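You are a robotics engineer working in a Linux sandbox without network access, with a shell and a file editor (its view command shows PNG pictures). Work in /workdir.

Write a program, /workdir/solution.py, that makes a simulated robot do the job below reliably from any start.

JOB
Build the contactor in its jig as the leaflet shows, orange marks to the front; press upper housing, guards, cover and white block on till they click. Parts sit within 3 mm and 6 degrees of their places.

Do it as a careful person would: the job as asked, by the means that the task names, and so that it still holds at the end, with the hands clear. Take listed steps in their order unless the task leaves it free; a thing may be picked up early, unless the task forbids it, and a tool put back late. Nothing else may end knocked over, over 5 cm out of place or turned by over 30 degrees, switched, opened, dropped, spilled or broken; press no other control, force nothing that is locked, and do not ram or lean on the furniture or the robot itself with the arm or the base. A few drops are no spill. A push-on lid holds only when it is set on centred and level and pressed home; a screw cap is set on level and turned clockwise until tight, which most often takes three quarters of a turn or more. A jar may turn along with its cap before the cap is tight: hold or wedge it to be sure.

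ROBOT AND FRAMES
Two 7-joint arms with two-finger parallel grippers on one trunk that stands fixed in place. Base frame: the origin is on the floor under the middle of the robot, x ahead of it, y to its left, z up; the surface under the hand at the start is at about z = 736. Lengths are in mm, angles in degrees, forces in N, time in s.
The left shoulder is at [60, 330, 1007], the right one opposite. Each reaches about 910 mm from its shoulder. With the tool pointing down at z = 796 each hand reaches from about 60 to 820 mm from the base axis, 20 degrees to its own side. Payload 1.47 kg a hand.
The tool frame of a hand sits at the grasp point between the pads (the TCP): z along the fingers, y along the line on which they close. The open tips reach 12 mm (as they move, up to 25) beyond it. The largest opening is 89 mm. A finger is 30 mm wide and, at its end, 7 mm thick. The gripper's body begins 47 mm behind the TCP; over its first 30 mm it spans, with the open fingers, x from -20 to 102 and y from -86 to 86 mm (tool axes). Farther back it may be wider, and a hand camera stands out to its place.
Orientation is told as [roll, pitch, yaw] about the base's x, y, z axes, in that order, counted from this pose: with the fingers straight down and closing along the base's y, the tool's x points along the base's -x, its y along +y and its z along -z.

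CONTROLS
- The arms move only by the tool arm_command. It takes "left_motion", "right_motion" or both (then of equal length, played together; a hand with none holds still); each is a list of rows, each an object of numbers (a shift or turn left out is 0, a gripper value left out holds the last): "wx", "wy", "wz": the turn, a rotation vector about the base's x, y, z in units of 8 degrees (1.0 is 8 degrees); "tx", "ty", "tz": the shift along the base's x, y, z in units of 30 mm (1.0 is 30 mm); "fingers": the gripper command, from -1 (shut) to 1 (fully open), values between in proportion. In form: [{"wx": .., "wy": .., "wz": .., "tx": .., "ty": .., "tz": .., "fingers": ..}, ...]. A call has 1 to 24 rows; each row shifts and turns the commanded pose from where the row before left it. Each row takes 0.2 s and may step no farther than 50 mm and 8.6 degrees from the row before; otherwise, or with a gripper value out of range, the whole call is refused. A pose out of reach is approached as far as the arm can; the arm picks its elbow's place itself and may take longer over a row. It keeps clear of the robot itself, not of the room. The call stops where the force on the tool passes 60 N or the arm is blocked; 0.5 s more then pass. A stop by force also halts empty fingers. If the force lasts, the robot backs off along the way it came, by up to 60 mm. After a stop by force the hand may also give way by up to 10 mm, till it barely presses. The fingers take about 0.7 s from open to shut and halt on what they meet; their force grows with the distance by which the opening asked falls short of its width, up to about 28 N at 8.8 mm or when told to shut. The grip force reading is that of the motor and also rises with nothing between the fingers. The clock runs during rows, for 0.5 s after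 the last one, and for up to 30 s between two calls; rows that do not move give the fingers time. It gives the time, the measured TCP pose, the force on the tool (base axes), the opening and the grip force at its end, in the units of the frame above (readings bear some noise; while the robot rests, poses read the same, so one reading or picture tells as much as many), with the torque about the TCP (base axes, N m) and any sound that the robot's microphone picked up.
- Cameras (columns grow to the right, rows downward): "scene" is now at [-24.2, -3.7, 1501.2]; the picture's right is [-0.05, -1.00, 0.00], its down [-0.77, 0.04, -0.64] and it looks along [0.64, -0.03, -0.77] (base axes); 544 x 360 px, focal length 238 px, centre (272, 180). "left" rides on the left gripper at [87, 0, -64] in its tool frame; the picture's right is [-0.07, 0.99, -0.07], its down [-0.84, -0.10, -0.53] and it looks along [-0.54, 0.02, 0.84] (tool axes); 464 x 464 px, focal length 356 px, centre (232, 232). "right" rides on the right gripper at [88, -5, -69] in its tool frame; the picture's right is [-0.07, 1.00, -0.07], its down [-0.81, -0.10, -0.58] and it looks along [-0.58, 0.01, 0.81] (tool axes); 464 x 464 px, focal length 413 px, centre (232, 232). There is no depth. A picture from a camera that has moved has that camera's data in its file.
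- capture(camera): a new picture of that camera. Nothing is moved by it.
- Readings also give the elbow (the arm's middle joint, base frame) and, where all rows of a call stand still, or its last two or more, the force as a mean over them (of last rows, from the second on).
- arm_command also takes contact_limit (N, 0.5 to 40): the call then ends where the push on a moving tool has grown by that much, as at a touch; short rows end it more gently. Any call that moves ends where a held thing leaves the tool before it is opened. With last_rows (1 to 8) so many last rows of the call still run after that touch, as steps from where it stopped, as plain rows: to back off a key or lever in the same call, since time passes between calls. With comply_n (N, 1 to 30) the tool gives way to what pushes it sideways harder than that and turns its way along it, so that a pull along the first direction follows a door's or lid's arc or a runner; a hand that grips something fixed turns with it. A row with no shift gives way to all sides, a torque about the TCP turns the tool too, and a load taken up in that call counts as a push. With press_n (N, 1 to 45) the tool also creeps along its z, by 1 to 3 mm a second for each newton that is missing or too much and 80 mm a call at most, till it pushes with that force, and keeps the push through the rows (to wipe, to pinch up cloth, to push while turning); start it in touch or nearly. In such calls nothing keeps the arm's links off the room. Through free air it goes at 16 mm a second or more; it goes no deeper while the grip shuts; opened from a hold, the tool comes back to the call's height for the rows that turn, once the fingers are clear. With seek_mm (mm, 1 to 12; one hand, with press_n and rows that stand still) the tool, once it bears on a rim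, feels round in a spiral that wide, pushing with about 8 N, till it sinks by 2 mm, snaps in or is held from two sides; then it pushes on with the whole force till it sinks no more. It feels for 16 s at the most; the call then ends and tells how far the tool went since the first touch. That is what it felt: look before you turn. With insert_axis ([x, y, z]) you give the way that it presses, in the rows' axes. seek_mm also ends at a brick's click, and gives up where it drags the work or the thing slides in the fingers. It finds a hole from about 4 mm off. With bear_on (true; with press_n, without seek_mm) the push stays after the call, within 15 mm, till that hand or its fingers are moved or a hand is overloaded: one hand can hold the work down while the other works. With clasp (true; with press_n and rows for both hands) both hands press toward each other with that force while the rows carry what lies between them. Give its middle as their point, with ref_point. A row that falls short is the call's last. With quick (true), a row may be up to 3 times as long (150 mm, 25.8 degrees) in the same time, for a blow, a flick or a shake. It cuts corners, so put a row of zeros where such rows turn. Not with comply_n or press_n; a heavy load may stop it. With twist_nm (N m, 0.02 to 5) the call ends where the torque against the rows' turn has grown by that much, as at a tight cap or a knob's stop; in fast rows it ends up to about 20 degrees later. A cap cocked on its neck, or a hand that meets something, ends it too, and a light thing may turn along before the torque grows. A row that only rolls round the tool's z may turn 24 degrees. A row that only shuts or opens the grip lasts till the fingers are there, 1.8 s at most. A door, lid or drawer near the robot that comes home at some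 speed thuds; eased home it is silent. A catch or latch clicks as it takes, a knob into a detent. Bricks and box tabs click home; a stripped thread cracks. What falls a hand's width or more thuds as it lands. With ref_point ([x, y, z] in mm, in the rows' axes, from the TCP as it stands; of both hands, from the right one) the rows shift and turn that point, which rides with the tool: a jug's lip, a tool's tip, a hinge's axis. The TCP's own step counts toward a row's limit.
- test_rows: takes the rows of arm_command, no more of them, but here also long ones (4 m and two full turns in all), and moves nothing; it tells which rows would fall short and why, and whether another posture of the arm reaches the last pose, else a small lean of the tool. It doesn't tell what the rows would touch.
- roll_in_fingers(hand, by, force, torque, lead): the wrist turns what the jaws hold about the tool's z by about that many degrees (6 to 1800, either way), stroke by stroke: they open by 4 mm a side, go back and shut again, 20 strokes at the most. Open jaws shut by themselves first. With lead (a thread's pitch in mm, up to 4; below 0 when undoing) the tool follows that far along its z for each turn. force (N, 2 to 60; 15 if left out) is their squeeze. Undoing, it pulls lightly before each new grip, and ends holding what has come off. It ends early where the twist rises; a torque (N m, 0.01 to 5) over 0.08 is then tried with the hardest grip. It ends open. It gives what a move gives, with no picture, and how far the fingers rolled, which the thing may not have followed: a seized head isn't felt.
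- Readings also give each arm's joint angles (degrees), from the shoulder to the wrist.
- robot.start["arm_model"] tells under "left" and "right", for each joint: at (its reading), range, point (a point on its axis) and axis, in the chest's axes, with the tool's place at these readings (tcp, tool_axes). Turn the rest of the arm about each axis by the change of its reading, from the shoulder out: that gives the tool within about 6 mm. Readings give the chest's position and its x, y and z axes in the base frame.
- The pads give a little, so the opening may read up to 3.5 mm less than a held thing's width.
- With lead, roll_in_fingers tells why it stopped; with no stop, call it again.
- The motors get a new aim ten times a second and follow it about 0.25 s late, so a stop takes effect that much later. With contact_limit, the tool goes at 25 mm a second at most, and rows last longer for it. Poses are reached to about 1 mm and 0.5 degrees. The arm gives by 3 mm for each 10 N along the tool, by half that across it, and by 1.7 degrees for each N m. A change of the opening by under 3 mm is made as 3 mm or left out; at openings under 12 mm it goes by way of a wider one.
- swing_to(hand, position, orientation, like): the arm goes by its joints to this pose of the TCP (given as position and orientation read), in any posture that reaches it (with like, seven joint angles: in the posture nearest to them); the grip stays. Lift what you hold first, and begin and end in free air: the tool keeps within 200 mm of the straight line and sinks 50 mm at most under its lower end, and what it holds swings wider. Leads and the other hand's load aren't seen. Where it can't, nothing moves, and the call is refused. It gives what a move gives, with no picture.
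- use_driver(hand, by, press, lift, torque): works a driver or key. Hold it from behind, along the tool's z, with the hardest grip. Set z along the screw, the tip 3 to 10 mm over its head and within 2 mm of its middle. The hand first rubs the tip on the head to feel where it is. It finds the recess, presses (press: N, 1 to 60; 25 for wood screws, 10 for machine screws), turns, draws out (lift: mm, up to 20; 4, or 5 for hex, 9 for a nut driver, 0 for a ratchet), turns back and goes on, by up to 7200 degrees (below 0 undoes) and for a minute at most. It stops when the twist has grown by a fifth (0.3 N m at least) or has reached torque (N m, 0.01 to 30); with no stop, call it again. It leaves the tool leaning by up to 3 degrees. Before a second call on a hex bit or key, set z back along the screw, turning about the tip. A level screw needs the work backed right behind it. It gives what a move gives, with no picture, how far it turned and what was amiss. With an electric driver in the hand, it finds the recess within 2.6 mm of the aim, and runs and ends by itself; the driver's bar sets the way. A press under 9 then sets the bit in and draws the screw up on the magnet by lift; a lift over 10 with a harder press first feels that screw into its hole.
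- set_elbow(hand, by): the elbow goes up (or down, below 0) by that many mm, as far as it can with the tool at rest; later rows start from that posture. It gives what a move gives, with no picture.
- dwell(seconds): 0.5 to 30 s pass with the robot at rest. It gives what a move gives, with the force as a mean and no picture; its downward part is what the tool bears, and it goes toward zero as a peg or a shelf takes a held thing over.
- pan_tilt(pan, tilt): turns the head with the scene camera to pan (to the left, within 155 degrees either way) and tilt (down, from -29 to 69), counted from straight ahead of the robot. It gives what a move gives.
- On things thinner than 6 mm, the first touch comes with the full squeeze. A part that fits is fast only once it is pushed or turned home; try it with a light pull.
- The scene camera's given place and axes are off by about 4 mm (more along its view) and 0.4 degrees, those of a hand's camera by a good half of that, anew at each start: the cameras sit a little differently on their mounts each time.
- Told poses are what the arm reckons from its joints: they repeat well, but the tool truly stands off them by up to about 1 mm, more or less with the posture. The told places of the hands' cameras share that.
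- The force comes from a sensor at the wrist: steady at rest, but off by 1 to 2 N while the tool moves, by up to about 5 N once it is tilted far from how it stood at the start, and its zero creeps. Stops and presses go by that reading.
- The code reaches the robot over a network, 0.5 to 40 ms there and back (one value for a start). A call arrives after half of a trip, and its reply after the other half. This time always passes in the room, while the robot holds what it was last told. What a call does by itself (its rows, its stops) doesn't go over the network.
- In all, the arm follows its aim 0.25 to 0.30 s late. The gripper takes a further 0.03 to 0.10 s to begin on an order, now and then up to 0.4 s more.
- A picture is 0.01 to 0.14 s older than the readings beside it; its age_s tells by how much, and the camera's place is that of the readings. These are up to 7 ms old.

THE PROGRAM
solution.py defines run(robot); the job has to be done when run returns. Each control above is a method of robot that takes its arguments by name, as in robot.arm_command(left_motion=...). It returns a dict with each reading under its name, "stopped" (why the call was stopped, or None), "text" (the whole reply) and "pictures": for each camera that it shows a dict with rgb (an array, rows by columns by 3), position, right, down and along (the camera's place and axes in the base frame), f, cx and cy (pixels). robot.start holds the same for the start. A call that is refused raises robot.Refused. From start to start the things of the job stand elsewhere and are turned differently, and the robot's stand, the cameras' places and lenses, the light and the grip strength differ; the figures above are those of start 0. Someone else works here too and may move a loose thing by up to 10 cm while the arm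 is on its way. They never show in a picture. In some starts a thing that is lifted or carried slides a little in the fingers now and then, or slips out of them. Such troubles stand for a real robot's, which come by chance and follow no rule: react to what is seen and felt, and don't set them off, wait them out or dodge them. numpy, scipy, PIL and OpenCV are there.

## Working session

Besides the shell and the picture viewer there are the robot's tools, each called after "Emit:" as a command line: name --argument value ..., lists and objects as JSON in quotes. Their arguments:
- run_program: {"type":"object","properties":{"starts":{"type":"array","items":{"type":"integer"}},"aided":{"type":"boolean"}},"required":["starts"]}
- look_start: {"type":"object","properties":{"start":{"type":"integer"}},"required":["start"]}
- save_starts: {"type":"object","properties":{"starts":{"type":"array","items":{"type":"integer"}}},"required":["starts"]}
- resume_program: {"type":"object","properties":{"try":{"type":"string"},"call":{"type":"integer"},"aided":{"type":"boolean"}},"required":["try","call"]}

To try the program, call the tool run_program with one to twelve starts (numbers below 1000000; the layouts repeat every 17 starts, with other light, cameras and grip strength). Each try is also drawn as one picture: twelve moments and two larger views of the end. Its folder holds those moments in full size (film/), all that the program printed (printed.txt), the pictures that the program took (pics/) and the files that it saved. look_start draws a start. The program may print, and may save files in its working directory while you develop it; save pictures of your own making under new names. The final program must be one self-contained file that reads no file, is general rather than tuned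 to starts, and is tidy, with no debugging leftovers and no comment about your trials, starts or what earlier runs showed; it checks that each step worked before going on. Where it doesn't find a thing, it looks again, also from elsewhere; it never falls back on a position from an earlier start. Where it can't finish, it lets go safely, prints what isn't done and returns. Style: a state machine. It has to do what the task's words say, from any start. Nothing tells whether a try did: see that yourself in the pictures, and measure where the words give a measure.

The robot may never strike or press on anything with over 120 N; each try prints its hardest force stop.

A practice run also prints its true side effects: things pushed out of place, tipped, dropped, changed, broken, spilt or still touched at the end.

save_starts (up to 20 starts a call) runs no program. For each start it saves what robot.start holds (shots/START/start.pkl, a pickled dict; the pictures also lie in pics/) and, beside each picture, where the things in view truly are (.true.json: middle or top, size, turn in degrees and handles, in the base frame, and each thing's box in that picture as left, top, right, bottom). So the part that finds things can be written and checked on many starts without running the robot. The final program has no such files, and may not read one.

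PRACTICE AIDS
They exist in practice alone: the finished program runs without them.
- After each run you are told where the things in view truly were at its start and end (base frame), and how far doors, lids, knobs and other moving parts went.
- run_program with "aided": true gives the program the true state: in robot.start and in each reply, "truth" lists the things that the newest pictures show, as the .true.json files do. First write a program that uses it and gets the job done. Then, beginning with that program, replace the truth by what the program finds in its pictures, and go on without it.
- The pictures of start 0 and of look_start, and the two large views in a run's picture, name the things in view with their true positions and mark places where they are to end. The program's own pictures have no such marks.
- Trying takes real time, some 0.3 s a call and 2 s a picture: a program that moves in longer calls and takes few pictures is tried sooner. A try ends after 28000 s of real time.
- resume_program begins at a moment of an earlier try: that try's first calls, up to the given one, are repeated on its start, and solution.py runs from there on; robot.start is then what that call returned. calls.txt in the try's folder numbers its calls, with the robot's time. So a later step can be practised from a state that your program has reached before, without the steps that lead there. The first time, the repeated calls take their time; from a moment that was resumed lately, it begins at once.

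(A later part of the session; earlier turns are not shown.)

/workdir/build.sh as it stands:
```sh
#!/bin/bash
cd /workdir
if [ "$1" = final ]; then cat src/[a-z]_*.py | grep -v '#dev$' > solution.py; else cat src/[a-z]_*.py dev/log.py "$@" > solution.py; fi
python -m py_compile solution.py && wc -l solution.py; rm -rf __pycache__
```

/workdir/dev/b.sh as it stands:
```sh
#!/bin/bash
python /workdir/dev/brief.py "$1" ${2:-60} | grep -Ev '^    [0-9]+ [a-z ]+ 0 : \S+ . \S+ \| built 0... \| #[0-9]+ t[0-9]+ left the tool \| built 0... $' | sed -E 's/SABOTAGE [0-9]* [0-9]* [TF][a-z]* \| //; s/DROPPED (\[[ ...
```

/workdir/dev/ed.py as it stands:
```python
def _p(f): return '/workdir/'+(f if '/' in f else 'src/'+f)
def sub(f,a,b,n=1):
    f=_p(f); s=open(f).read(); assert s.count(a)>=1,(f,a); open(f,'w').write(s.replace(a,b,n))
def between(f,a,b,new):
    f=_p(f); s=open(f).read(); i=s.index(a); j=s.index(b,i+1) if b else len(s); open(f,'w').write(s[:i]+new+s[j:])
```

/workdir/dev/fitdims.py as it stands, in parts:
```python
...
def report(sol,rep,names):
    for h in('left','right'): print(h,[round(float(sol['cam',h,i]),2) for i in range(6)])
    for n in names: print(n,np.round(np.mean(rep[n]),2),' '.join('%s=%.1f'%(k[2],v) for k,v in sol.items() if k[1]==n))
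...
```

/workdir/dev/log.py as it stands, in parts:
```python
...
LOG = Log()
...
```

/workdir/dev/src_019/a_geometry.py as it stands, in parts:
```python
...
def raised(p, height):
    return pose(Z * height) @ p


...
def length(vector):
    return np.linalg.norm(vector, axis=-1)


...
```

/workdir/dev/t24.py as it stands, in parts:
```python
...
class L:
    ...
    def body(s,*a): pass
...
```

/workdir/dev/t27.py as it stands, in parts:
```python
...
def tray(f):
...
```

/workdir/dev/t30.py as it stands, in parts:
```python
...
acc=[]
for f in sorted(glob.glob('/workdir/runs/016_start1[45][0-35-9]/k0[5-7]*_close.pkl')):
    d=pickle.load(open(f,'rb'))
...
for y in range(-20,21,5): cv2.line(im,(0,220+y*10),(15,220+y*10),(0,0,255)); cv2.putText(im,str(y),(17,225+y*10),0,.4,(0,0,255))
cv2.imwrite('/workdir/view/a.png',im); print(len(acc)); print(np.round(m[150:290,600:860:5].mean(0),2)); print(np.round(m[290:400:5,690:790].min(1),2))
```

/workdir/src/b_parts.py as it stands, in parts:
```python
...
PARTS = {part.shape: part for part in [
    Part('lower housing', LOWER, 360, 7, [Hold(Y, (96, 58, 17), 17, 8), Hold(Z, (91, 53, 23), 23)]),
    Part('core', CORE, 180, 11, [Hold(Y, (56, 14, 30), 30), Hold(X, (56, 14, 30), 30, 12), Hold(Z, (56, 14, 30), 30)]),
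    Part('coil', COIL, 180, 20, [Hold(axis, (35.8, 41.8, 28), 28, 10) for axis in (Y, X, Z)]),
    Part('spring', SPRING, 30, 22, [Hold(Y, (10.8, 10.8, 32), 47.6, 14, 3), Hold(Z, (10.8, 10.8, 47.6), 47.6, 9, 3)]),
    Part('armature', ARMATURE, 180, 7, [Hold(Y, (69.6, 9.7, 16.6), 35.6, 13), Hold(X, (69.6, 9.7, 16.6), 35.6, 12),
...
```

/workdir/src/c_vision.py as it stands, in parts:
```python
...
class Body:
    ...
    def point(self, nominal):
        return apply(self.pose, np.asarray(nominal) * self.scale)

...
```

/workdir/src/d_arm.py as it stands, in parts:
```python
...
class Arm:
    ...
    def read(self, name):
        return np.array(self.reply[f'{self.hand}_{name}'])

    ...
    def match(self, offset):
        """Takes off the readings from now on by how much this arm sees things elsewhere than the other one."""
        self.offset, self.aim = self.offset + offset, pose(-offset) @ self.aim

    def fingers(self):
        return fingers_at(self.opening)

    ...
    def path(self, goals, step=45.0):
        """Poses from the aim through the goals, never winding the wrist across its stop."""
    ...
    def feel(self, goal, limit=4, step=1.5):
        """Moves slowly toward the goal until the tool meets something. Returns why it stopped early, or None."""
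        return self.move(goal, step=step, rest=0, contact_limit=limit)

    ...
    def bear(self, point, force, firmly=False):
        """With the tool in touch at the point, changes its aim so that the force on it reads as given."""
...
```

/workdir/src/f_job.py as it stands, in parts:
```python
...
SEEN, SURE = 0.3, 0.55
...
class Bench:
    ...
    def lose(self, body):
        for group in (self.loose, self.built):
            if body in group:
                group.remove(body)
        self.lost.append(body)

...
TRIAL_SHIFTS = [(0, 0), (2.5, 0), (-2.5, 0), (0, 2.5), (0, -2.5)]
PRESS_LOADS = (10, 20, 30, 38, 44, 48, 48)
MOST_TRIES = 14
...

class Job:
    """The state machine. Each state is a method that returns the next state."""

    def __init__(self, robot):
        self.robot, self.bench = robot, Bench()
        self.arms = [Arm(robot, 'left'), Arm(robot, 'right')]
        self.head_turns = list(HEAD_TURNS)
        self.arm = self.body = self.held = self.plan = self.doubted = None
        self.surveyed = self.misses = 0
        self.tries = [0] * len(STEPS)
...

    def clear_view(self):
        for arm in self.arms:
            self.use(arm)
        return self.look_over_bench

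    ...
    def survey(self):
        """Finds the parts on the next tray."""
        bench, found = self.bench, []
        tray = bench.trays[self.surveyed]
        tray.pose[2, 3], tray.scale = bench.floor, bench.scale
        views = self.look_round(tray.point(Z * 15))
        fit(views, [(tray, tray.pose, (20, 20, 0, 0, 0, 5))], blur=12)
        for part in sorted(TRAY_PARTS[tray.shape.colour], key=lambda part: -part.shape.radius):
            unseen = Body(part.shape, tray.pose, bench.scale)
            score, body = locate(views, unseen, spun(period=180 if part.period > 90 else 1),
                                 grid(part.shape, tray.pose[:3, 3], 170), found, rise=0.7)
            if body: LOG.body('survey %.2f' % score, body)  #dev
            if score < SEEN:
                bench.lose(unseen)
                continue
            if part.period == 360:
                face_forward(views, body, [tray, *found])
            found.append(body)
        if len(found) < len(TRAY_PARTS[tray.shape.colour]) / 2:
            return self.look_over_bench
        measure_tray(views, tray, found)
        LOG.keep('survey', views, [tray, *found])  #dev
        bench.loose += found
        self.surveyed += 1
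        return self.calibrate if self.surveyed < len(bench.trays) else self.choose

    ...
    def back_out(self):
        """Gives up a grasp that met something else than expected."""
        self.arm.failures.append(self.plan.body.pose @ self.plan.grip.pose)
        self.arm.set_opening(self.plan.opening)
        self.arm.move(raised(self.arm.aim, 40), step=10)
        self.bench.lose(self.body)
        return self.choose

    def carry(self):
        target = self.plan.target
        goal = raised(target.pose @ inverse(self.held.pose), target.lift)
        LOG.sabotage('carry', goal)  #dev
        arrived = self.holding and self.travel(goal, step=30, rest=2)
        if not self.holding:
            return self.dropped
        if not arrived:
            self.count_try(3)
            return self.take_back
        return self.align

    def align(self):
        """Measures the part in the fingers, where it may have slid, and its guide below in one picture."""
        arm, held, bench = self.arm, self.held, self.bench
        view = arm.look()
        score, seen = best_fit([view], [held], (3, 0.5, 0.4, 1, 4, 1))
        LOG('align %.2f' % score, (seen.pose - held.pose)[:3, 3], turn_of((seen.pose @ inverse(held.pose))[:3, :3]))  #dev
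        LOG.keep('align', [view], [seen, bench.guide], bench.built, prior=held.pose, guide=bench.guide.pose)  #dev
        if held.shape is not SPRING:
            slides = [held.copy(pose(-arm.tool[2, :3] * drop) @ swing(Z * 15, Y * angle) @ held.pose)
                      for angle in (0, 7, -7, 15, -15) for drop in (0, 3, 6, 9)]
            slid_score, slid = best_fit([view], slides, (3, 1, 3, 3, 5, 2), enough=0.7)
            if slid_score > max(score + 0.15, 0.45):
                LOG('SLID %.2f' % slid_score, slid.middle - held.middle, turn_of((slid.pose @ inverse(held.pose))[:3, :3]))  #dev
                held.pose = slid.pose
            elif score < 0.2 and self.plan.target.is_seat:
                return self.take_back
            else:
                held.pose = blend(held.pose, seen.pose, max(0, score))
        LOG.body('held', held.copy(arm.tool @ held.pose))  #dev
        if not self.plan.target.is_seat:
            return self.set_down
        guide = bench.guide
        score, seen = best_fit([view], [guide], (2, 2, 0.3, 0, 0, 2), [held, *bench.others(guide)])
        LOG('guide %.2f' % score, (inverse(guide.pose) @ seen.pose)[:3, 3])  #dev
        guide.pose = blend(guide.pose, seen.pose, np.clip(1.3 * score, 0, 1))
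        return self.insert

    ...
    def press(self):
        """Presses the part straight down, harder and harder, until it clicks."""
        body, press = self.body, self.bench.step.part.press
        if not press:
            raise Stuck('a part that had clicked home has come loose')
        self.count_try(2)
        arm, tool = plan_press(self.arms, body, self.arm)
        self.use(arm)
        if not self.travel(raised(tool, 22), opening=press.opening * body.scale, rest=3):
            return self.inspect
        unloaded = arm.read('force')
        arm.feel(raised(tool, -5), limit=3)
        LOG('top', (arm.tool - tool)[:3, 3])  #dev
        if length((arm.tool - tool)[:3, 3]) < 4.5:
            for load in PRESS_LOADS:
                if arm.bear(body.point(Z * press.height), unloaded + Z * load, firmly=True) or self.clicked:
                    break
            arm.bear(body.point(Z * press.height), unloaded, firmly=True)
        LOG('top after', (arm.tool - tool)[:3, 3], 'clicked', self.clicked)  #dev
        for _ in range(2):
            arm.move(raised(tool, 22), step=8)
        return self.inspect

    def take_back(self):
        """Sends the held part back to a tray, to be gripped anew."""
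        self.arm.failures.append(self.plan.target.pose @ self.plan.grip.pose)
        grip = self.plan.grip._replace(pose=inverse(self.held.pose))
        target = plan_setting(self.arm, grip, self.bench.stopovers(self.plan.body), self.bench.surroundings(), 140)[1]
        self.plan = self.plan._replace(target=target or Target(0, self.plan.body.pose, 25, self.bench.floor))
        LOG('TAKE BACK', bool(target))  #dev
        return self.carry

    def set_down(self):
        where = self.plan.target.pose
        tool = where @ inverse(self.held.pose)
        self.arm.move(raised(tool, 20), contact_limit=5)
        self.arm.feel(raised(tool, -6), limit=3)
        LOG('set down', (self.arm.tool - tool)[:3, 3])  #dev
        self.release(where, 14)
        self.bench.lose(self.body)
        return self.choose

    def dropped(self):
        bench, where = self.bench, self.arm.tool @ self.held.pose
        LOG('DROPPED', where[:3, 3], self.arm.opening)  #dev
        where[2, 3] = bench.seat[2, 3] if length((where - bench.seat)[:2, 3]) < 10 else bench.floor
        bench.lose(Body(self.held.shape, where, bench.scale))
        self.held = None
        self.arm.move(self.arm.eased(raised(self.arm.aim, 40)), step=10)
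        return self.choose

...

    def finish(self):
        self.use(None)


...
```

```bash
cd /workdir && cat > /tmp/e.py <<'EOF'
exec(open('/workdir/dev/ed.py').read())
sub('f_job.py',"PRESS_LOADS = (10, 20, 30, 38, 44, 48, 48)","PRESS_LOADS = (10, 20, 30, 48)")
between('f_job.py',"        if length((arm.tool - tool)[:3, 3]) < 4.5:","        LOG('top after'",'''        for load in PRESS_LOADS:
            if not self.clicked and length((arm.tool - tool)[:3, 3]) < 4.5:
                arm.bear(top, unloaded + Z * load, firmly=True)
        if (arm.read('force') - unloaded)[2] > 6:
            arm.bear(top, unloaded, firmly=True)
''')
sub('f_job.py',"        unloaded = arm.read('force')\n        arm.feel(raised(tool, -5), limit=3)","        unloaded, top = arm.read('force'), body.point(Z * press.height)\n        arm.feel(raised(tool, -5), limit=3)")
EOF
python /tmp/e.py; sed -n '/    def press/,/def take_back/p' src/f_job.py; python - <<'EOF'
import glob,re,numpy as np,collections
R=collections.defaultdict(list); T=collections.defaultdict(list)
for f in sorted(glob.glob('runs/01[4-9]*/log.txt')+glob.glob('runs/02[0-2]*/log.txt')):
    k=None
    for l in open(f):
        if l.startswith('====='): k=l.split()[1]; T[f,k]=int(l.split()[-1])
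        m=re.match(r"(top|top after) \[([^]]*)\]",l)
        if m: R[k,m[1]].append(np.array(m[2].split(),float))
for k,v in sorted(R.items()): v=np.array(v); print(k,len(v),v.min(0),v.max(0),np.linalg.norm(v,axis=1).max().round(1))
print(collections.Counter(T.values()))
EOF
```

```text
    def press(self):
        """Presses the part straight down, harder and harder, until it clicks."""
        body, press = self.body, self.bench.step.part.press
        if not press:
            raise Stuck('a part that had clicked home has come loose')
        self.count_try(2)
        arm, tool = plan_press(self.arms, body, self.arm)
        self.use(arm)
        if not self.travel(raised(tool, 22), opening=press.opening * body.scale, rest=3):
            return self.inspect
        unloaded, top = arm.read('force'), body.point(Z * press.height)
        arm.feel(raised(tool, -5), limit=3)
        LOG('top', (arm.tool - tool)[:3, 3])  #dev
        for load in PRESS_LOADS:
            if not self.clicked and length((arm.tool - tool)[:3, 3]) < 4.5:
                arm.bear(top, unloaded + Z * load, firmly=True)
        if (arm.read('force') - unloaded)[2] > 6:
            arm.bear(top, unloaded, firmly=True)
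        LOG('top after', (arm.tool - tool)[:3, 3], 'clicked', self.clicked)  #dev
        for _ in range(2):
            arm.move(raised(tool, 22), step=8)
        return self.inspect

    def take_back(self):
('10', 'top') 32 [-0.8 -1.3 -1.9] [ 1.3  0.9 -0.3] 2.0
('10', 'top after') 32 [-1.5 -1.1 -3.2] [ 0.6  0.7 -0.8] 3.2
('11', 'top') 26 [-0.6 -0.8 -2. ] [1.4 1.  0. ] 2.5
('11', 'top after') 26 [-0.9 -0.9 -3.1] [ 1.1  1.7 -1.2] 3.3
('12', 'top') 42 [-0.4 -1.2 -1.2] [0.9 0.8 0.3] 1.4
('12', 'top after') 42 [-1.9 -1.6 -2.5] [ 1.2  2.  -0.7] 2.9
('13', 'top') 34 [-0.5 -1.1 -2.7] [ 1.2  0.9 -0.3] 2.9
('13', 'top after') 34 [-1.5 -0.9 -3.6] [ 1.2  1.  -1.6] 3.6
('6', 'top') 59 [-0.4 -0.9 -1.8] [1.8 0.8 0.2] 2.4
('6', 'top after') 59 [-1.5 -1.3 -3. ] [ 2.3  1.6 -0.1] 3.8
Counter({0: 556, 1: 144, 2: 39, 3: 17, 4: 8, 14: 6, 13: 2, 5: 2, 8: 1, 12: 1, 6: 1})
```

```bash
cd /workdir && cat > dev/pics.py <<'EOF'
# contact sheet of a run's pictures: pics.py RUN first last step size cols
import sys,glob,cv2,numpy as np,os
r=sys.argv[1]; a,b,st,S,C=map(int,sys.argv[2:7])
F=sorted(glob.glob('/workdir/runs/'+r+'/pics/*.png')); print(len(F)); ims=[]
for i,f in list(enumerate(F))[a:b:st]:
    im=cv2.resize(cv2.imread(f),(S,S),interpolation=cv2.INTER_AREA); cv2.putText(im,'%d %s'%(i,os.path.basename(f)[:5]),(2,12),0,.4,(0,255,255),1); ims.append(im)
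ims+=[ims[0]*0]*(-len(ims)%C)
cv2.imwrite('/workdir/view/a.png',np.vstack([np.hstack(ims[i:i+C]) for i in range(0,len(ims),C)]))
EOF
python dev/pics.py 021_start1005 200 540 4 150 13
```

```text
176Traceback (most recent call last):
  File "/workdir/dev/pics.py", line 7, in <module>
    ims+=[ims[0]*0]*(-len(ims)%C)
          ~~~^^^
IndexError: list index out of range
```

View /workdir/view/a.png

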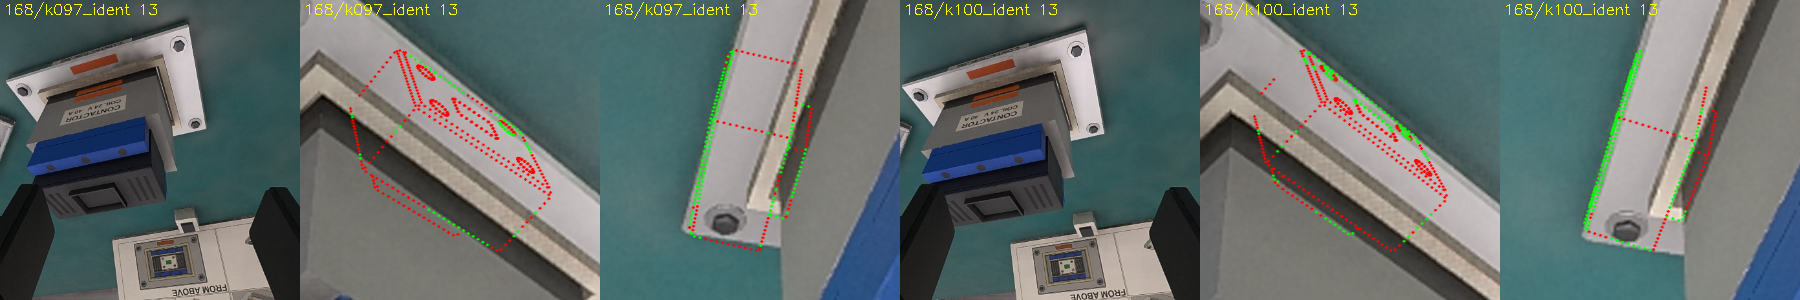

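```bash
cd /workdir && python dev/pics.py 021_start1005 20 160 1 110 18
```

```text
176
```

View /workdir/view/a.png

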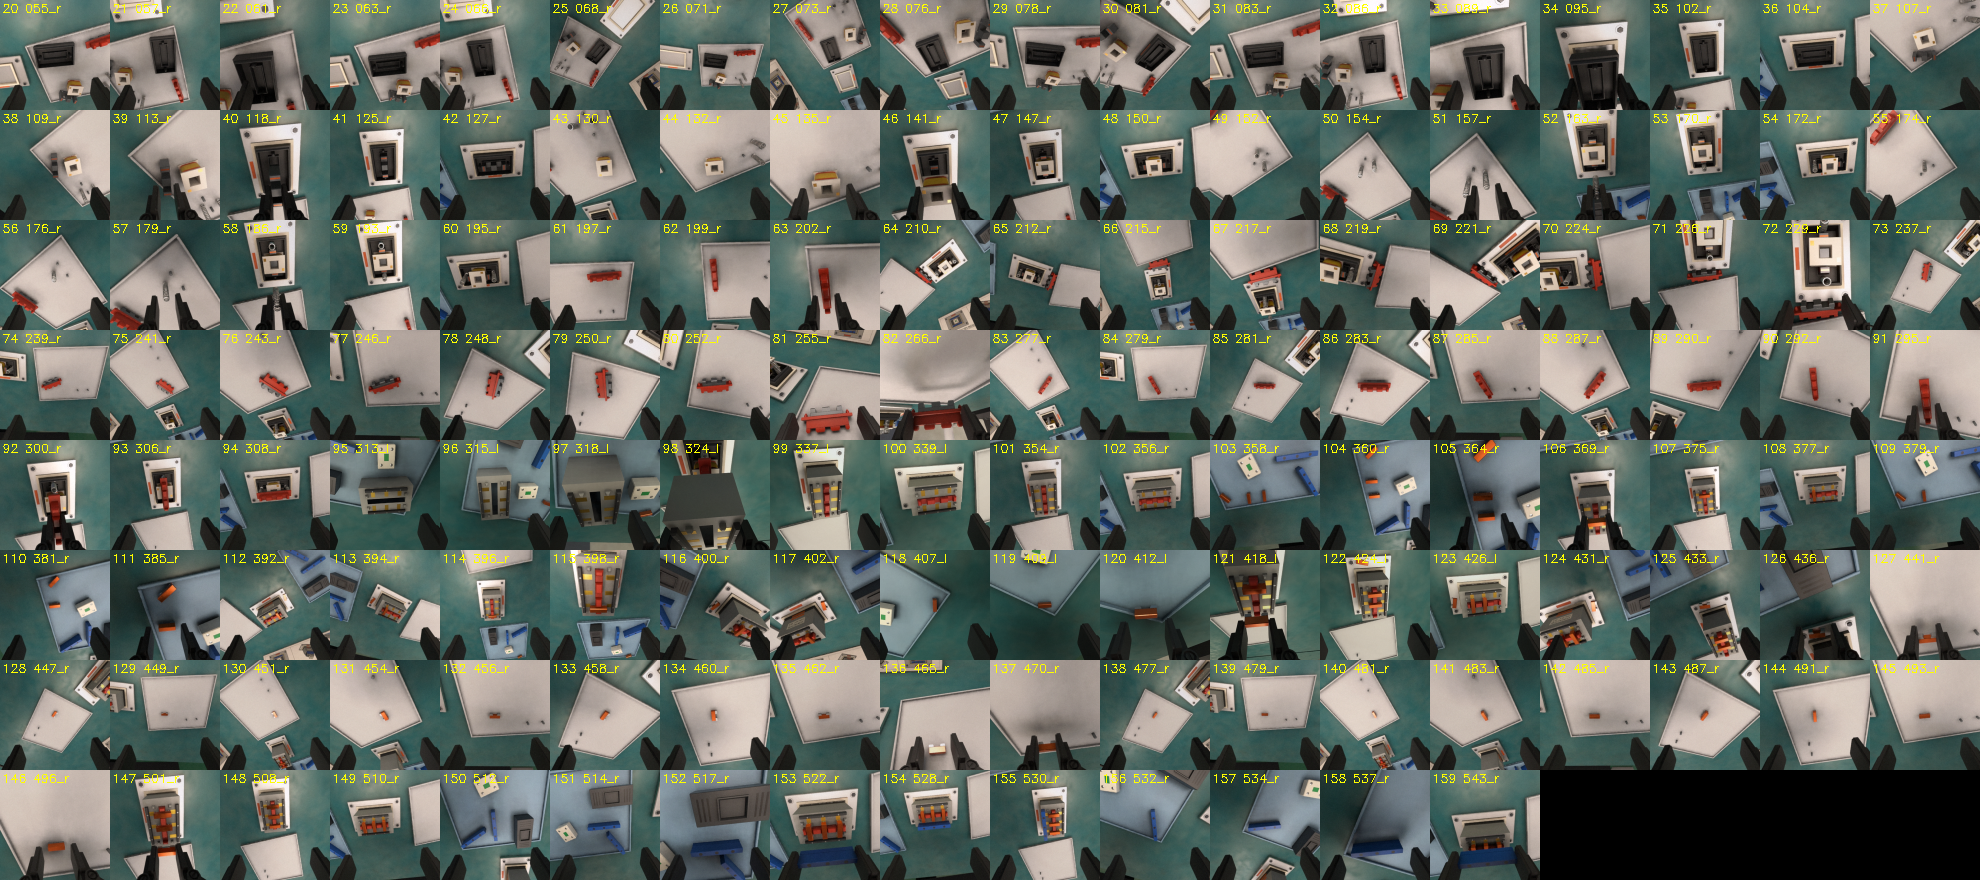

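```bash
cd /workdir && cat > /tmp/e.py <<'EOF'
exec(open('/workdir/dev/ed.py').read())
sub('f_job.py','''class Job:
''','''def report(body, trouble):
    print(f'The {PARTS[body.shape].name} {trouble}.')


class Job:
''')
sub('f_job.py','''        if score < SEEN:
            self.bench.lose(body)
''','''        if score < SEEN:
            report(body, 'is no longer where it was')
            self.bench.lose(body)
''')
sub('f_job.py','''than expected."""
''','''than expected."""
        report(self.body, 'could not be gripped as planned')
''')
sub('f_job.py','''                held.pose = slid.pose
''','''                report(held, 'has slid in the fingers')
                held.pose = slid.pose
''')
sub('f_job.py','''to be gripped anew."""
''','''to be gripped anew."""
        report(self.held, 'goes back to a tray')
''')
sub('f_job.py','''    def dropped(self):
''','''    def dropped(self):
        """Notes that the part is to be looked for below where it left the fingers."""
        report(self.held, 'has slipped out of the fingers')
''')
sub('f_job.py','''    def set_down(self):
''','''    def set_down(self):
        """Sets the held part on a tray. It may tip there, so it is looked for afresh."""
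''')
sub('f_job.py','''    def carry(self):
''','''    def carry(self):
        """Brings the held part over its target."""
''')
sub('f_job.py','''    def clear_view(self):
''','''    def clear_view(self):
        """Sends the arms aside in turn, out of the head camera's way."""
''')
sub('f_job.py','''    def finish(self):
''','''    def finish(self):
        """Takes the working hand clear."""
''')
EOF
python /tmp/e.py; ./build.sh
```

```text
1916 solution.py
```

Emit:
run_program --starts '[1016,1017,1018,1019,1020,1021,1022,1023,1024,1025,1026,1027]' --aided true

```text
start 1016: the program ran to its end; ended at 756 s after 411 calls; force stops 0; side effects: none; picture: runs/025_start1016/film.png
truly, at the start (base frame, mm): lower housing middle [608.0, -267.0, 757.0], turned 68.0 degrees; laminated core middle [689.0, -323.0, 760.0], turned 154.0 degrees; contactor coil middle [698.0, -276.0, 759.0], turned -44.0 degrees; return spring middle [740.0, -222.0, 768.0], turned -138.0 degrees; return spring middle [753.0, -164.0, 768.0], turned 67.0 degrees; armature middle [626.0, -188.0, 764.0], turned 150.0 degrees; contact bridge middle [655.0, 149.0, 753.0], turned 156.0 degrees; upper housing middle [546.0, 168.0, 772.0], turned -53.0 degrees; terminal guard middle [641.0, 320.0, 757.0], turned 40.0 degrees; terminal guard middle [579.0, 300.0, 757.0], turned -85.0 degrees; arc cover middle [510.0, 279.0, 764.0], turned -54.0 degrees; auxiliary block middle [612.0, 214.0, 757.0], turned 137.0 degrees
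truly, at the end (base frame, mm): lower housing middle [676.0, 26.0, 763.0], turned -80.0 degrees; upper housing middle [676.0, 26.0, 793.0], turned -80.0 degrees; terminal guard middle [653.0, 22.0, 824.0], turned 100.0 degrees; terminal guard middle [698.0, 30.0, 824.0], turned -80.0 degrees; arc cover middle [676.0, 26.0, 831.0], turned -80.0 degrees; auxiliary block middle [676.0, 26.0, 857.0], turned 100.0 degrees
The lower housing has slid in the fingers.
The upper housing has slipped out of the fingers.
The cover has slid in the fingers.

start 1017: the program ran to its end; ended at 710 s after 375 calls; force stops 0; side effects: none; picture: runs/025_start1017/film.png
truly, at the start (base frame, mm): lower housing middle [639.0, 360.0, 748.0], turned -101.0 degrees; laminated core middle [509.0, 353.0, 751.0], turned -147.0 degrees; contactor coil middle [554.0, 316.0, 750.0], turned 158.0 degrees; return spring middle [539.0, 281.0, 759.0], turned 34.0 degrees; return spring middle [551.0, 204.0, 759.0], turned -126.0 degrees; armature middle [662.0, 236.0, 755.0], turned 3.0 degrees; contact bridge middle [529.0, -157.0, 743.0], turned -53.0 degrees; contact bridge middle [538.0, -192.0, 743.0], turned 21.0 degrees; contact bridge middle [535.0, -233.0, 743.0], turned 80.0 degrees; upper housing middle [660.0, -219.0, 763.0], turned 74.0 degrees; terminal guard middle [505.0, -320.0, 748.0], turned -115.0 degrees; terminal guard middle [556.0, -318.0, 748.0], turned 101.0 degrees; arc cover middle [613.0, -327.0, 755.0], turned -116.0 degrees; auxiliary block middle [583.0, -197.0, 748.0], turned -39.0 degrees; top parts tray middle [572.0, -267.0, 738.0], turned -110.0 degrees; magnet parts tray middle [595.0, 305.0, 740.0], turned -76.0 degrees
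truly, at the end (base frame, mm): lower housing middle [632.0, 0.0, 754.0], turned -86.0 degrees; laminated core middle [632.0, 0.0, 760.0], turned -85.0 degrees; contactor coil middle [633.0, 1.0, 769.0], turned -85.0 degrees; return spring middle [630.0, 35.0, 769.0], turned 9.0 degrees; return spring middle [635.0, -35.0, 769.0], turned -94.0 degrees; armature middle [633.0, 0.0, 797.0], turned 94.0 degrees; contact bridge middle [633.0, 0.0, 812.0], turned 94.0 degrees; contact bridge middle [635.0, -23.0, 812.0], turned 94.0 degrees; upper housing middle [632.0, 0.0, 784.0], turned -86.0 degrees; terminal guard middle [609.0, -1.0, 815.0], turned -86.0 degrees; arc cover middle [632.0, 0.0, 822.0], turned 94.0 degrees; auxiliary block middle [632.0, 0.0, 848.0], turned 95.0 degrees

start 1018: the program ran to its end; ended at 825 s after 452 calls; force stops 0; side effects: none; picture: runs/025_start1018/film.png
truly, at the start (base frame, mm): lower housing middle [579.0, -292.0, 763.0], turned 131.0 degrees; laminated core middle [487.0, -310.0, 765.0], turned 53.0 degrees; contactor coil middle [522.0, -357.0, 764.0], turned -86.0 degrees; return spring middle [541.0, -427.0, 774.0], turned -157.0 degrees; armature middle [644.0, -375.0, 769.0], turned -151.0 degrees; contact bridge middle [613.0, 273.0, 757.0], turned -175.0 degrees; contact bridge middle [579.0, 261.0, 757.0], turned -124.0 degrees; upper housing middle [678.0, 166.0, 777.0], turned -156.0 degrees; terminal guard middle [526.0, 214.0, 762.0], turned 165.0 degrees; terminal guard middle [531.0, 154.0, 762.0], turned 31.0 degrees; arc cover middle [570.0, 116.0, 769.0], turned 41.0 degrees; auxiliary block middle [629.0, 210.0, 762.0], turned 12.0 degrees; magnet parts tray middle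 [564.0, -358.0, 755.0], turned -61.0 degrees
truly, at the end (base frame, mm): lower housing middle [621.0, -102.0, 769.0], turned -100.0 degrees; upper housing middle [621.0, -102.0, 799.0], turned -100.0 degrees; terminal guard middle [644.0, -106.0, 830.0], turned 80.0 degrees; terminal guard middle [598.0, -98.0, 830.0], turned 80.0 degrees; arc cover middle [621.0, -102.0, 837.0], turned -100.0 degrees; auxiliary block middle [621.0, -102.0, 863.0], turned -100.0 degrees; magnet parts tray middle [564.0, -358.0, 755.0], turned -61.0 degrees

start 1019: the program ran to its end; ended at 750 s after 394 calls; force stops 0; side effects: none; picture: runs/025_start1019/film.png
truly, at the start (base frame, mm): lower housing middle [562.0, -234.0, 759.0], turned 105.0 degrees; laminated core middle [487.0, -162.0, 761.0], turned 146.0 degrees; contactor coil middle [454.0, -254.0, 760.0], turned 105.0 degrees; return spring middle [417.0, -267.0, 770.0], turned -58.0 degrees; return spring middle [419.0, -350.0, 770.0], turned -157.0 degrees; armature middle [524.0, -340.0, 765.0], turned -58.0 degrees; contact bridge middle [543.0, 418.0, 753.0], turned 162.0 degrees; contact bridge middle [531.0, 369.0, 753.0], turned -58.0 degrees; contact bridge middle [501.0, 338.0, 753.0], turned -126.0 degrees; upper housing middle [652.0, 325.0, 773.0], turned 48.0 degrees; terminal guard middle [462.0, 271.0, 758.0], turned -120.0 degrees; terminal guard middle [533.0, 269.0, 758.0], turned 77.0 degrees; arc cover middle [589.0, 222.0, 765.0], turned -90.0 degrees; auxiliary block middle [575.0, 351.0, 758.0], turned -168.0 degrees; top parts tray middle [579.0, 297.0, 747.0], turned -118.0 degrees; magnet parts tray middle [506.0, -265.0, 750.0], turned -106.0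 degrees
truly, at the end (base frame, mm): lower housing middle [550.0, -24.0, 765.0], turned -93.0 degrees; upper housing middle [550.0, -24.0, 796.0], turned -93.0 degrees; terminal guard middle [574.0, -25.0, 829.0], turned -93.0 degrees; terminal guard middle [526.0, -23.0, 829.0], turned 87.0 degrees; arc cover middle [550.0, -24.0, 836.0], turned 87.0 degrees; auxiliary block middle [550.0, -24.0, 863.0], turned -93.0 degrees; top parts tray middle [579.0, 297.0, 747.0], turned -118.0 degrees

start 1020: the program ran to its end; ended at 796 s after 424 calls; force stops 0; side effects: none; picture: runs/025_start1020/film.png
truly, at the start (base frame, mm): lower housing middle [660.0, 318.0, 752.0], turned 77.0 degrees; laminated core middle [559.0, 378.0, 754.0], turned 132.0 degrees; contactor coil middle [574.0, 312.0, 753.0], turned -26.0 degrees; return spring middle [531.0, 275.0, 763.0], turned -123.0 degrees; return spring middle [545.0, 233.0, 763.0], turned -85.0 degrees; armature middle [675.0, 203.0, 758.0], turned -68.0 degrees; contact bridge middle [523.0, -205.0, 746.0], turned 86.0 degrees; contact bridge middle [541.0, -247.0, 746.0], turned 39.0 degrees; contact bridge middle [559.0, -300.0, 746.0], turned -117.0 degrees; upper housing middle [667.0, -189.0, 766.0], turned 109.0 degrees; terminal guard middle [604.0, -370.0, 750.0], turned 153.0 degrees; terminal guard middle [644.0, -321.0, 750.0], turned -2.0 degrees; arc cover middle [700.0, -285.0, 758.0], turned 161.0 degrees; auxiliary block middle [572.0, -223.0, 751.0], turned 123.0 degrees; top parts tray middle [631.0, -259.0, 740.0], turned -63.0 degrees; magnet parts tray middle [615.0, 286.0, 743.0], turned -101.0 degrees
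truly, at the end (base frame, mm): lower housing middle [637.0, 12.0, 757.0], turned -81.0 degrees; laminated core middle [638.0, 12.0, 764.0], turned 99.0 degrees; contactor coil middle [638.0, 12.0, 772.0], turned -81.0 degrees; return spring middle [643.0, -24.0, 773.0], turned 5.0 degrees; return spring middle [632.0, 48.0, 773.0], turned 162.0 degrees; armature middle [638.0, 12.0, 801.0], turned -81.0 degrees; upper housing middle [637.0, 12.0, 788.0], turned -81.0 degrees; terminal guard middle [614.0, 8.0, 820.0], turned -81.0 degrees; arc cover middle [637.0, 12.0, 827.0], turned -81.0 degrees; auxiliary block middle [637.0, 12.0, 854.0], turned -81.0 degrees
The contact bridge is no longer where it was.

start 1021: the program ran to its end; ended at 832 s after 422 calls; force stops 0; side effects: none; picture: runs/025_start1021/film.png
truly, at the start (base frame, mm): lower housing middle [635.0, 379.0, 752.0], turned 96.0 degrees; laminated core middle [523.0, 442.0, 755.0], turned 0.0 degrees; contactor coil middle [534.0, 383.0, 754.0], turned 175.0 degrees; return spring middle [502.0, 318.0, 764.0], turned -106.0 degrees; return spring middle [518.0, 262.0, 764.0], turned 46.0 degrees; armature middle [630.0, 296.0, 759.0], turned 21.0 degrees; contact bridge middle [526.0, -61.0, 746.0], turned 156.0 degrees; contact bridge middle [555.0, -81.0, 746.0], turned -60.0 degrees; contact bridge middle [555.0, -122.0, 746.0], turned 23.0 degrees; upper housing middle [686.0, -38.0, 767.0], turned 111.0 degrees; terminal guard middle [607.0, -214.0, 751.0], turned 53.0 degrees; terminal guard middle [655.0, -183.0, 751.0], turned -112.0 degrees; arc cover middle [715.0, -155.0, 759.0], turned 101.0 degrees; auxiliary block middle [604.0, -99.0, 752.0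], turned -25.0 degrees; magnet parts tray middle [579.0, 350.0, 744.0], turned -97.0 degrees; top parts tray middle [639.0, -124.0, 741.0], turned -72.0 degrees
truly, at the end (base frame, mm): lower housing middle [624.0, 113.0, 758.0], turned -85.0 degrees; upper housing middle [624.0, 113.0, 790.0], turned -85.0 degrees; terminal guard middle [648.0, 115.0, 822.0], turned 95.0 degrees; terminal guard middle [600.0, 111.0, 822.0], turned -85.0 degrees; arc cover middle [624.0, 113.0, 830.0], turned 95.0 degrees; auxiliary block middle [624.0, 113.0, 857.0], turned -85.0 degrees; magnet parts tray middle [579.0, 350.0, 744.0], turned -97.0 degrees

start 1022: the program ran to its end; ended at 1213 s after 553 calls; force stops 0; side effects: none; picture: runs/025_start1022/film.png
truly, at the start (base frame, mm): lower housing middle [653.0, -327.0, 756.0], turned -95.0 degrees; laminated core middle [504.0, -342.0, 759.0], turned 62.0 degrees; contactor coil middle [540.0, -365.0, 758.0], turned 164.0 degrees; return spring middle [524.0, -462.0, 767.0], turned -36.0 degrees; return spring middle [561.0, -466.0, 767.0], turned -83.0 degrees; armature middle [674.0, -441.0, 763.0], turned 99.0 degrees; contact bridge middle [506.0, 203.0, 751.0], turned -57.0 degrees; contact bridge middle [496.0, 148.0, 751.0], turned -96.0 degrees; contact bridge middle [496.0, 111.0, 751.0], turned 86.0 degrees; upper housing middle [636.0, 148.0, 770.0], turned 109.0 degrees; terminal guard middle [516.0, 12.0, 755.0], turned 31.0 degrees; terminal guard middle [572.0, 39.0, 755.0], turned 89.0 degrees; arc cover middle [639.0, 17.0, 763.0], turned -90.0 degrees; auxiliary block middle [567.0, 128.0, 756.0], turned -163.0 degrees; magnet parts tray middle [592.0,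 -396.0, 748.0], turned -85.0 degrees; top parts tray middle [583.0, 95.0, 745.0], turned -90.0 degrees
truly, at the end (base frame, mm): lower housing middle [621.0, -161.0, 762.0], turned -94.0 degrees; upper housing middle [621.0, -161.0, 793.0], turned -94.0 degrees; terminal guard middle [645.0, -163.0, 824.0], turned -94.0 degrees; terminal guard middle [598.0, -159.0, 824.0], turned 86.0 degrees; arc cover middle [621.0, -161.0, 832.0], turned 86.0 degrees; auxiliary block middle [621.0, -161.0, 858.0], turned 85.0 degrees; magnet parts tray middle [592.0, -396.0, 748.0], turned -85.0 degrees
The core has slipped out of the fingers.
The cover has slipped out of the fingers.

start 1023: the program ran to its end; ended at 726 s after 395 calls; force stops 0; side effects: none; picture: runs/025_start1023/film.png
truly, at the start (base frame, mm): lower housing middle [599.0, -321.0, 757.0], turned -65.0 degrees; laminated core middle [698.0, -345.0, 759.0], turned 168.0 degrees; contactor coil middle [695.0, -270.0, 758.0], turned -19.0 degrees; return spring middle [715.0, -238.0, 768.0], turned 93.0 degrees; return spring middle [716.0, -171.0, 768.0], turned -143.0 degrees; armature middle [571.0, -227.0, 764.0], turned -159.0 degrees; contact bridge middle [750.0, 129.0, 752.0], turned 55.0 degrees; contact bridge middle [746.0, 188.0, 752.0], turned -98.0 degrees; contact bridge middle [704.0, 212.0, 752.0], turned 24.0 degrees; upper housing middle [629.0, 128.0, 771.0], turned -79.0 degrees; terminal guard middle [682.0, 308.0, 756.0], turned 56.0 degrees; terminal guard middle [641.0, 260.0, 756.0], turned -66.0 degrees; arc cover middle [575.0, 234.0, 763.0], turned -57.0 degrees; auxiliary block middle [693.0, 152.0, 757.0], turned -108.0 degrees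; magnet parts tray middle [650.0, -274.0, 749.0], turned 96.0 degrees; top parts tray middle [659.0, 206.0, 746.0], turned 110.0 degrees
truly, at the end (base frame, mm): lower housing middle [639.0, -38.0, 763.0], turned -98.0 degrees; upper housing middle [639.0, -38.0, 794.0], turned -98.0 degrees; terminal guard middle [662.0, -41.0, 825.0], turned 82.0 degrees; terminal guard middle [616.0, -34.0, 825.0], turned -98.0 degrees; arc cover middle [639.0, -38.0, 832.0], turned 82.0 degrees; auxiliary block middle [639.0, -38.0, 859.0], turned 82.0 degrees
The core has slid in the fingers.

start 1024: the program ran to its end; ended at 967 s after 488 calls; force stops 0; side effects: none; picture: runs/025_start1024/film.png
truly, at the start (base frame, mm): lower housing middle [663.0, 313.0, 750.0], turned -100.0 degrees; laminated core middle [553.0, 334.0, 753.0], turned 115.0 degrees; contactor coil middle [576.0, 252.0, 752.0], turned 56.0 degrees; return spring middle [576.0, 205.0, 762.0], turned -69.0 degrees; return spring middle [586.0, 181.0, 762.0], turned 159.0 degrees; armature middle [698.0, 192.0, 757.0], turned -88.0 degrees; contact bridge middle [548.0, -139.0, 745.0], turned 175.0 degrees; contact bridge middle [548.0, -200.0, 745.0], turned 135.0 degrees; contact bridge middle [584.0, -251.0, 745.0], turned 77.0 degrees; upper housing middle [681.0, -143.0, 765.0], turned 111.0 degrees; terminal guard middle [619.0, -316.0, 749.0], turned -10.0 degrees; terminal guard middle [638.0, -289.0, 749.0], turned -10.0 degrees; arc cover middle [732.0, -258.0, 757.0], turned -48.0 degrees; auxiliary block middle [614.0, -155.0, 750.0], turned -79.0 degrees; magnet parts tray middle [630.0, 261.0, 742.0], turned -85.0 degrees; top parts tray middle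 [646.0, -224.0, 739.0], turned -71.0 degrees
truly, at the end (base frame, mm): lower housing middle [643.0, 12.0, 756.0], turned -81.0 degrees; contactor coil middle [644.0, 12.0, 772.0], turned 99.0 degrees; return spring middle [649.0, -25.0, 772.0], turned -31.0 degrees; armature middle [644.0, 12.0, 800.0], turned 99.0 degrees; upper housing middle [643.0, 12.0, 787.0], turned -81.0 degrees; terminal guard middle [620.0, 8.0, 819.0], turned 99.0 degrees; arc cover middle [643.0, 12.0, 827.0], turned 99.0 degrees; auxiliary block middle [643.0, 12.0, 853.0], turned -82.0 degrees
The armature has slipped out of the fingers.
The cover has slipped out of the fingers.

start 1025: the program ran to its end; ended at 756 s after 421 calls; force stops 0; side effects: none; picture: runs/025_start1025/film.png
truly, at the start (base frame, mm): lower housing middle [540.0, -313.0, 759.0], turned 95.0 degrees; laminated core middle [632.0, -367.0, 761.0], turned 101.0 degrees; contactor coil middle [616.0, -290.0, 760.0], turned -151.0 degrees; return spring middle [656.0, -253.0, 769.0], turned 110.0 degrees; return spring middle [632.0, -187.0, 769.0], turned -62.0 degrees; armature middle [540.0, -212.0, 765.0], turned 143.0 degrees; contact bridge middle [538.0, 356.0, 754.0], turned -94.0 degrees; contact bridge middle [560.0, 303.0, 754.0], turned 49.0 degrees; contact bridge middle [552.0, 256.0, 754.0], turned 133.0 degrees; upper housing middle [689.0, 278.0, 773.0], turned 80.0 degrees; terminal guard middle [530.0, 185.0, 758.0], turned -44.0 degrees; terminal guard middle [599.0, 181.0, 758.0], turned 107.0 degrees; arc cover middle [671.0, 168.0, 765.0], turned 160.0 degrees; auxiliary block middle [619.0, 318.0, 759.0], turned 54.0 degrees; top parts tray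 middle [612.0, 256.0, 748.0], turned -100.0 degrees; magnet parts tray middle [586.0, -282.0, 751.0], turned 88.0 degrees
truly, at the end (base frame, mm): lower housing middle [624.0, -45.0, 764.0], turned -96.0 degrees; upper housing middle [624.0, -45.0, 794.0], turned -96.0 degrees; terminal guard middle [602.0, -43.0, 824.0], turned 85.0 degrees; terminal guard middle [647.0, -48.0, 824.0], turned 84.0 degrees; arc cover middle [624.0, -45.0, 831.0], turned -96.0 degrees; auxiliary block middle [624.0, -45.0, 857.0], turned -95.0 degrees

start 1026: the program ran to its end; ended at 713 s after 382 calls; force stops 0; side effects: none; picture: runs/025_start1026/film.png
truly, at the start (base frame, mm): lower housing middle [401.0, -280.0, 763.0], turned 70.0 degrees; laminated core middle [520.0, -345.0, 765.0], turned -90.0 degrees; contactor coil middle [529.0, -281.0, 764.0], turned 102.0 degrees; return spring middle [562.0, -248.0, 774.0], turned -51.0 degrees; return spring middle [565.0, -217.0, 774.0], turned 74.0 degrees; armature middle [471.0, -171.0, 770.0], turned 19.0 degrees; contact bridge middle [566.0, 96.0, 757.0], turned 140.0 degrees; contact bridge middle [597.0, 115.0, 757.0], turned -150.0 degrees; contact bridge middle [587.0, 182.0, 757.0], turned -138.0 degrees; upper housing middle [483.0, 194.0, 777.0], turned -123.0 degrees; terminal guard middle [641.0, 243.0, 762.0], turned 18.0 degrees; terminal guard middle [606.0, 256.0, 762.0], turned 24.0 degrees; arc cover middle [520.0, 295.0, 769.0], turned -127.0 degrees; auxiliary block middle [554.0, 148.0, 762.0], turned 83.0 degrees; magnet parts tray middle [495.0, -259.0, 754.0], turned 55.0 degrees; top parts tray middle [552.0, 204.0, 752.0], turned 63.0 degrees
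truly, at the end (base frame, mm): lower housing middle [585.0, -44.0, 769.0], turned -97.0 degrees; upper housing middle [585.0, -44.0, 800.0], turned -97.0 degrees; terminal guard middle [608.0, -47.0, 832.0], turned -97.0 degrees; terminal guard middle [561.0, -41.0, 832.0], turned -97.0 degrees; arc cover middle [585.0, -44.0, 840.0], turned 83.0 degrees; auxiliary block middle [585.0, -44.0, 866.0], turned -97.0 degrees

start 1027: the program ran to its end; ended at 713 s after 389 calls; force stops 0; side effects: none; picture: runs/025_start1027/film.png
truly, at the start (base frame, mm): lower housing middle [728.0, -138.0, 756.0], turned 110.0 degrees; laminated core middle [619.0, -193.0, 758.0], turned 159.0 degrees; contactor coil middle [666.0, -224.0, 757.0], turned -36.0 degrees; return spring middle [691.0, -254.0, 767.0], turned -3.0 degrees; return spring middle [700.0, -281.0, 767.0], turned -105.0 degrees; armature middle [769.0, -228.0, 762.0], turned 136.0 degrees; contact bridge middle [444.0, 298.0, 751.0], turned 68.0 degrees; contact bridge middle [474.0, 231.0, 751.0], turned 17.0 degrees; contact bridge middle [498.0, 190.0, 751.0], turned -35.0 degrees; upper housing middle [587.0, 299.0, 770.0], turned -69.0 degrees; terminal guard middle [537.0, 156.0, 755.0], turned 92.0 degrees; terminal guard middle [564.0, 162.0, 755.0], turned -90.0 degrees; arc cover middle [652.0, 187.0, 762.0], turned -13.0 degrees; auxiliary block middle [521.0, 272.0, 756.0], turned 131.0 degrees; top parts tray middle [562.0, 235.0, 745.0], turned -64.0 degrees; magnet parts tray middle [708.0, -212.0, 748.0], turned -58.0 degrees
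truly, at the end (base frame, mm): lower housing middle [682.0, 46.0, 762.0], turned -76.0 degrees; upper housing middle [682.0, 46.0, 792.0], turned -76.0 degrees; terminal guard middle [660.0, 40.0, 823.0], turned 104.0 degrees; terminal guard middle [705.0, 52.0, 823.0], turned -76.0 degrees; arc cover middle [682.0, 46.0, 830.0], turned -76.0 degrees; auxiliary block middle [682.0, 46.0, 856.0], turned 104.0 degrees
```

```bash
cd /workdir && ls runs | grep -c '^025_' && cp -r src dev/src_025 && dev/b.sh '025_*' 60 260
```

```text
12
## 025_start1016 cpu 86.93 snaps 5
    0 lower housing 0 : 0.8 r y0>0|SLID 1 [-1 0 6] [0 0 0]|built 0.81 
    6 upper housing 0 : 0.0 l y0>0|#177 t348 left the tool|D|g0.76|ID7|0.3 l y7>0|built 0.82|built 0.81 
    12 cover 0 : 1 l y0>0|SLID 1 [-1 0 4] [1 1 0]|built 0.83|built 0.84 
## 025_start1017 cpu 91.87 snaps 5
## 025_start1018 cpu 75.99 snaps 5
## 025_start1019 cpu 86.68 snaps 5
## 025_start1020 cpu 90.53 snaps 5
    8 contact bridge 0 : 3 r y0>0|hover 0.00|close 0.00|g0.00|g0.64|ID0|2 r y0>0|built 0.69 
## 025_start1021 cpu 99.14 snaps 5
   #1 t2 out of reach : #1 t2 out of reach|jig [623 113 747] -85 100 1 1 [1 2 -2]|survey 0.73 [686, -38, 767] err [-1 0 0] 0 tilt 0.00 0|survey 0.74 [715, -155, 759] err [0 1 0] 0 tilt 0.00 0|survey 0.83 [655, -183, 751] err [0 1. 1] 1 tilt 0.00 0|survey 0.84 
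    12 cover 0 : 3 r X5>5|built 0.79|#374 t748 left the tool|built 0.83 
## 025_start1022 cpu 266.47 snaps 5
   #3 t7 out of reach : #3 t7 out of reach|jig [621 -160 751] -94 97 1 1 [-1 -1. -1]|survey 0.76 [636, 148, 770] err [-1 0 1] 0 tilt 0.00 0|survey 0.76 [639, 17, 763] err [-1 1 0] 0 tilt 0.00 0|survey 0.81 [516, 12, 755] err [-1 2 1] 0 tilt 0.00 0|survey 0.84 
    1 core 0 : 4 r y0>0|#70 t173 left the tool|D|g0.72|ID0|6 r y0>0|built 0.73 
    7 contact bridge 0 : 5 r y0>0|built 0.62 
    12 cover 0 : 2 r y0>0|#389 t770 left the tool|D|g0.44|g0.13|g0.03|g0.33|g0.40|g0.00|g0.10|g0.04|g0.26|g0.28|g0.64|ID171|39 l y36>45 S90|down|g0.70|ID90|8 l y25>65|built 0.75|built 0.80 
## 025_start1023 cpu 75.59 snaps 5
    1 core 0 : 0.0 r y0>0|SLID 1 [-1 0 4] [0 0 0]|built 0.71 
## 025_start1024 cpu 128.30 snaps 5
    5 armature 0 : 0.0 l y0>0|#159 t307 left the tool|D|g-0|g0.69|ID90|9 l X60>30|built 0.74 
    12 cover 0 : 1 r y0>0|#358 t689 left the tool thud|D|GONE|g0.04|g0.82|ID177|g0.84|ID0|37 r y60>30 S90|down|g0.61|ID90|7 r y55>35|built 0.77|built 0.78 
## 025_start1025 cpu 75.59 snaps 5
## 025_start1026 cpu 71.01 snaps 5
## 025_start1027 cpu 61.83 snaps 5
```

```bash
cd /workdir && ./build.sh final && cp solution.py dev/final_026.py; echo long lines: $(awk 'length>120' solution.py | wc -l); grep -nEi 'LOG[.(]|#dev|truth|pickle|open\(|todo|debug|start [0-9]' solution.py | grep -v 'np.log'; grep -n '#' solution.py | cut -c1-140; python - <<'EOF'
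import ast,re
s=open('/workdir/solution.py').read(); t=ast.parse(s)
names=[n.name for n in ast.walk(t) if isinstance(n,(ast.FunctionDef,ast.ClassDef))]+[n.id for n in ast.walk(t) if isinstance(n,ast.Name) and isinstance(n.ctx,ast.Store)]
print('unused:',[n for n in set(names) if len(re.findall(r'\b'+n+r'\b',s))<2])
EOF
python -B -c "import solution"
```

```text
1818 solution.py
long lines: 0
27:# ---------------------------------------------------------------- poses
96:# ---------------------------------------------------------------- solid models
208:# ---------------------------------------------------------------- the things of the job
210:# Range of each colour in logarithms of red over green, blue over green, and brightness over the picture's.
226:# Nominal sizes in mm. Origin under the middle, x along the contactor, its front toward -y.
359:# ---------------------------------------------------------------- seeing
808:# ---------------------------------------------------------------- moving
1014:# ---------------------------------------------------------------- choosing a grip
1196:# ---------------------------------------------------------------- what is where
1366:# ---------------------------------------------------------------- the job
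1500:    # ---- states
unused: []
```

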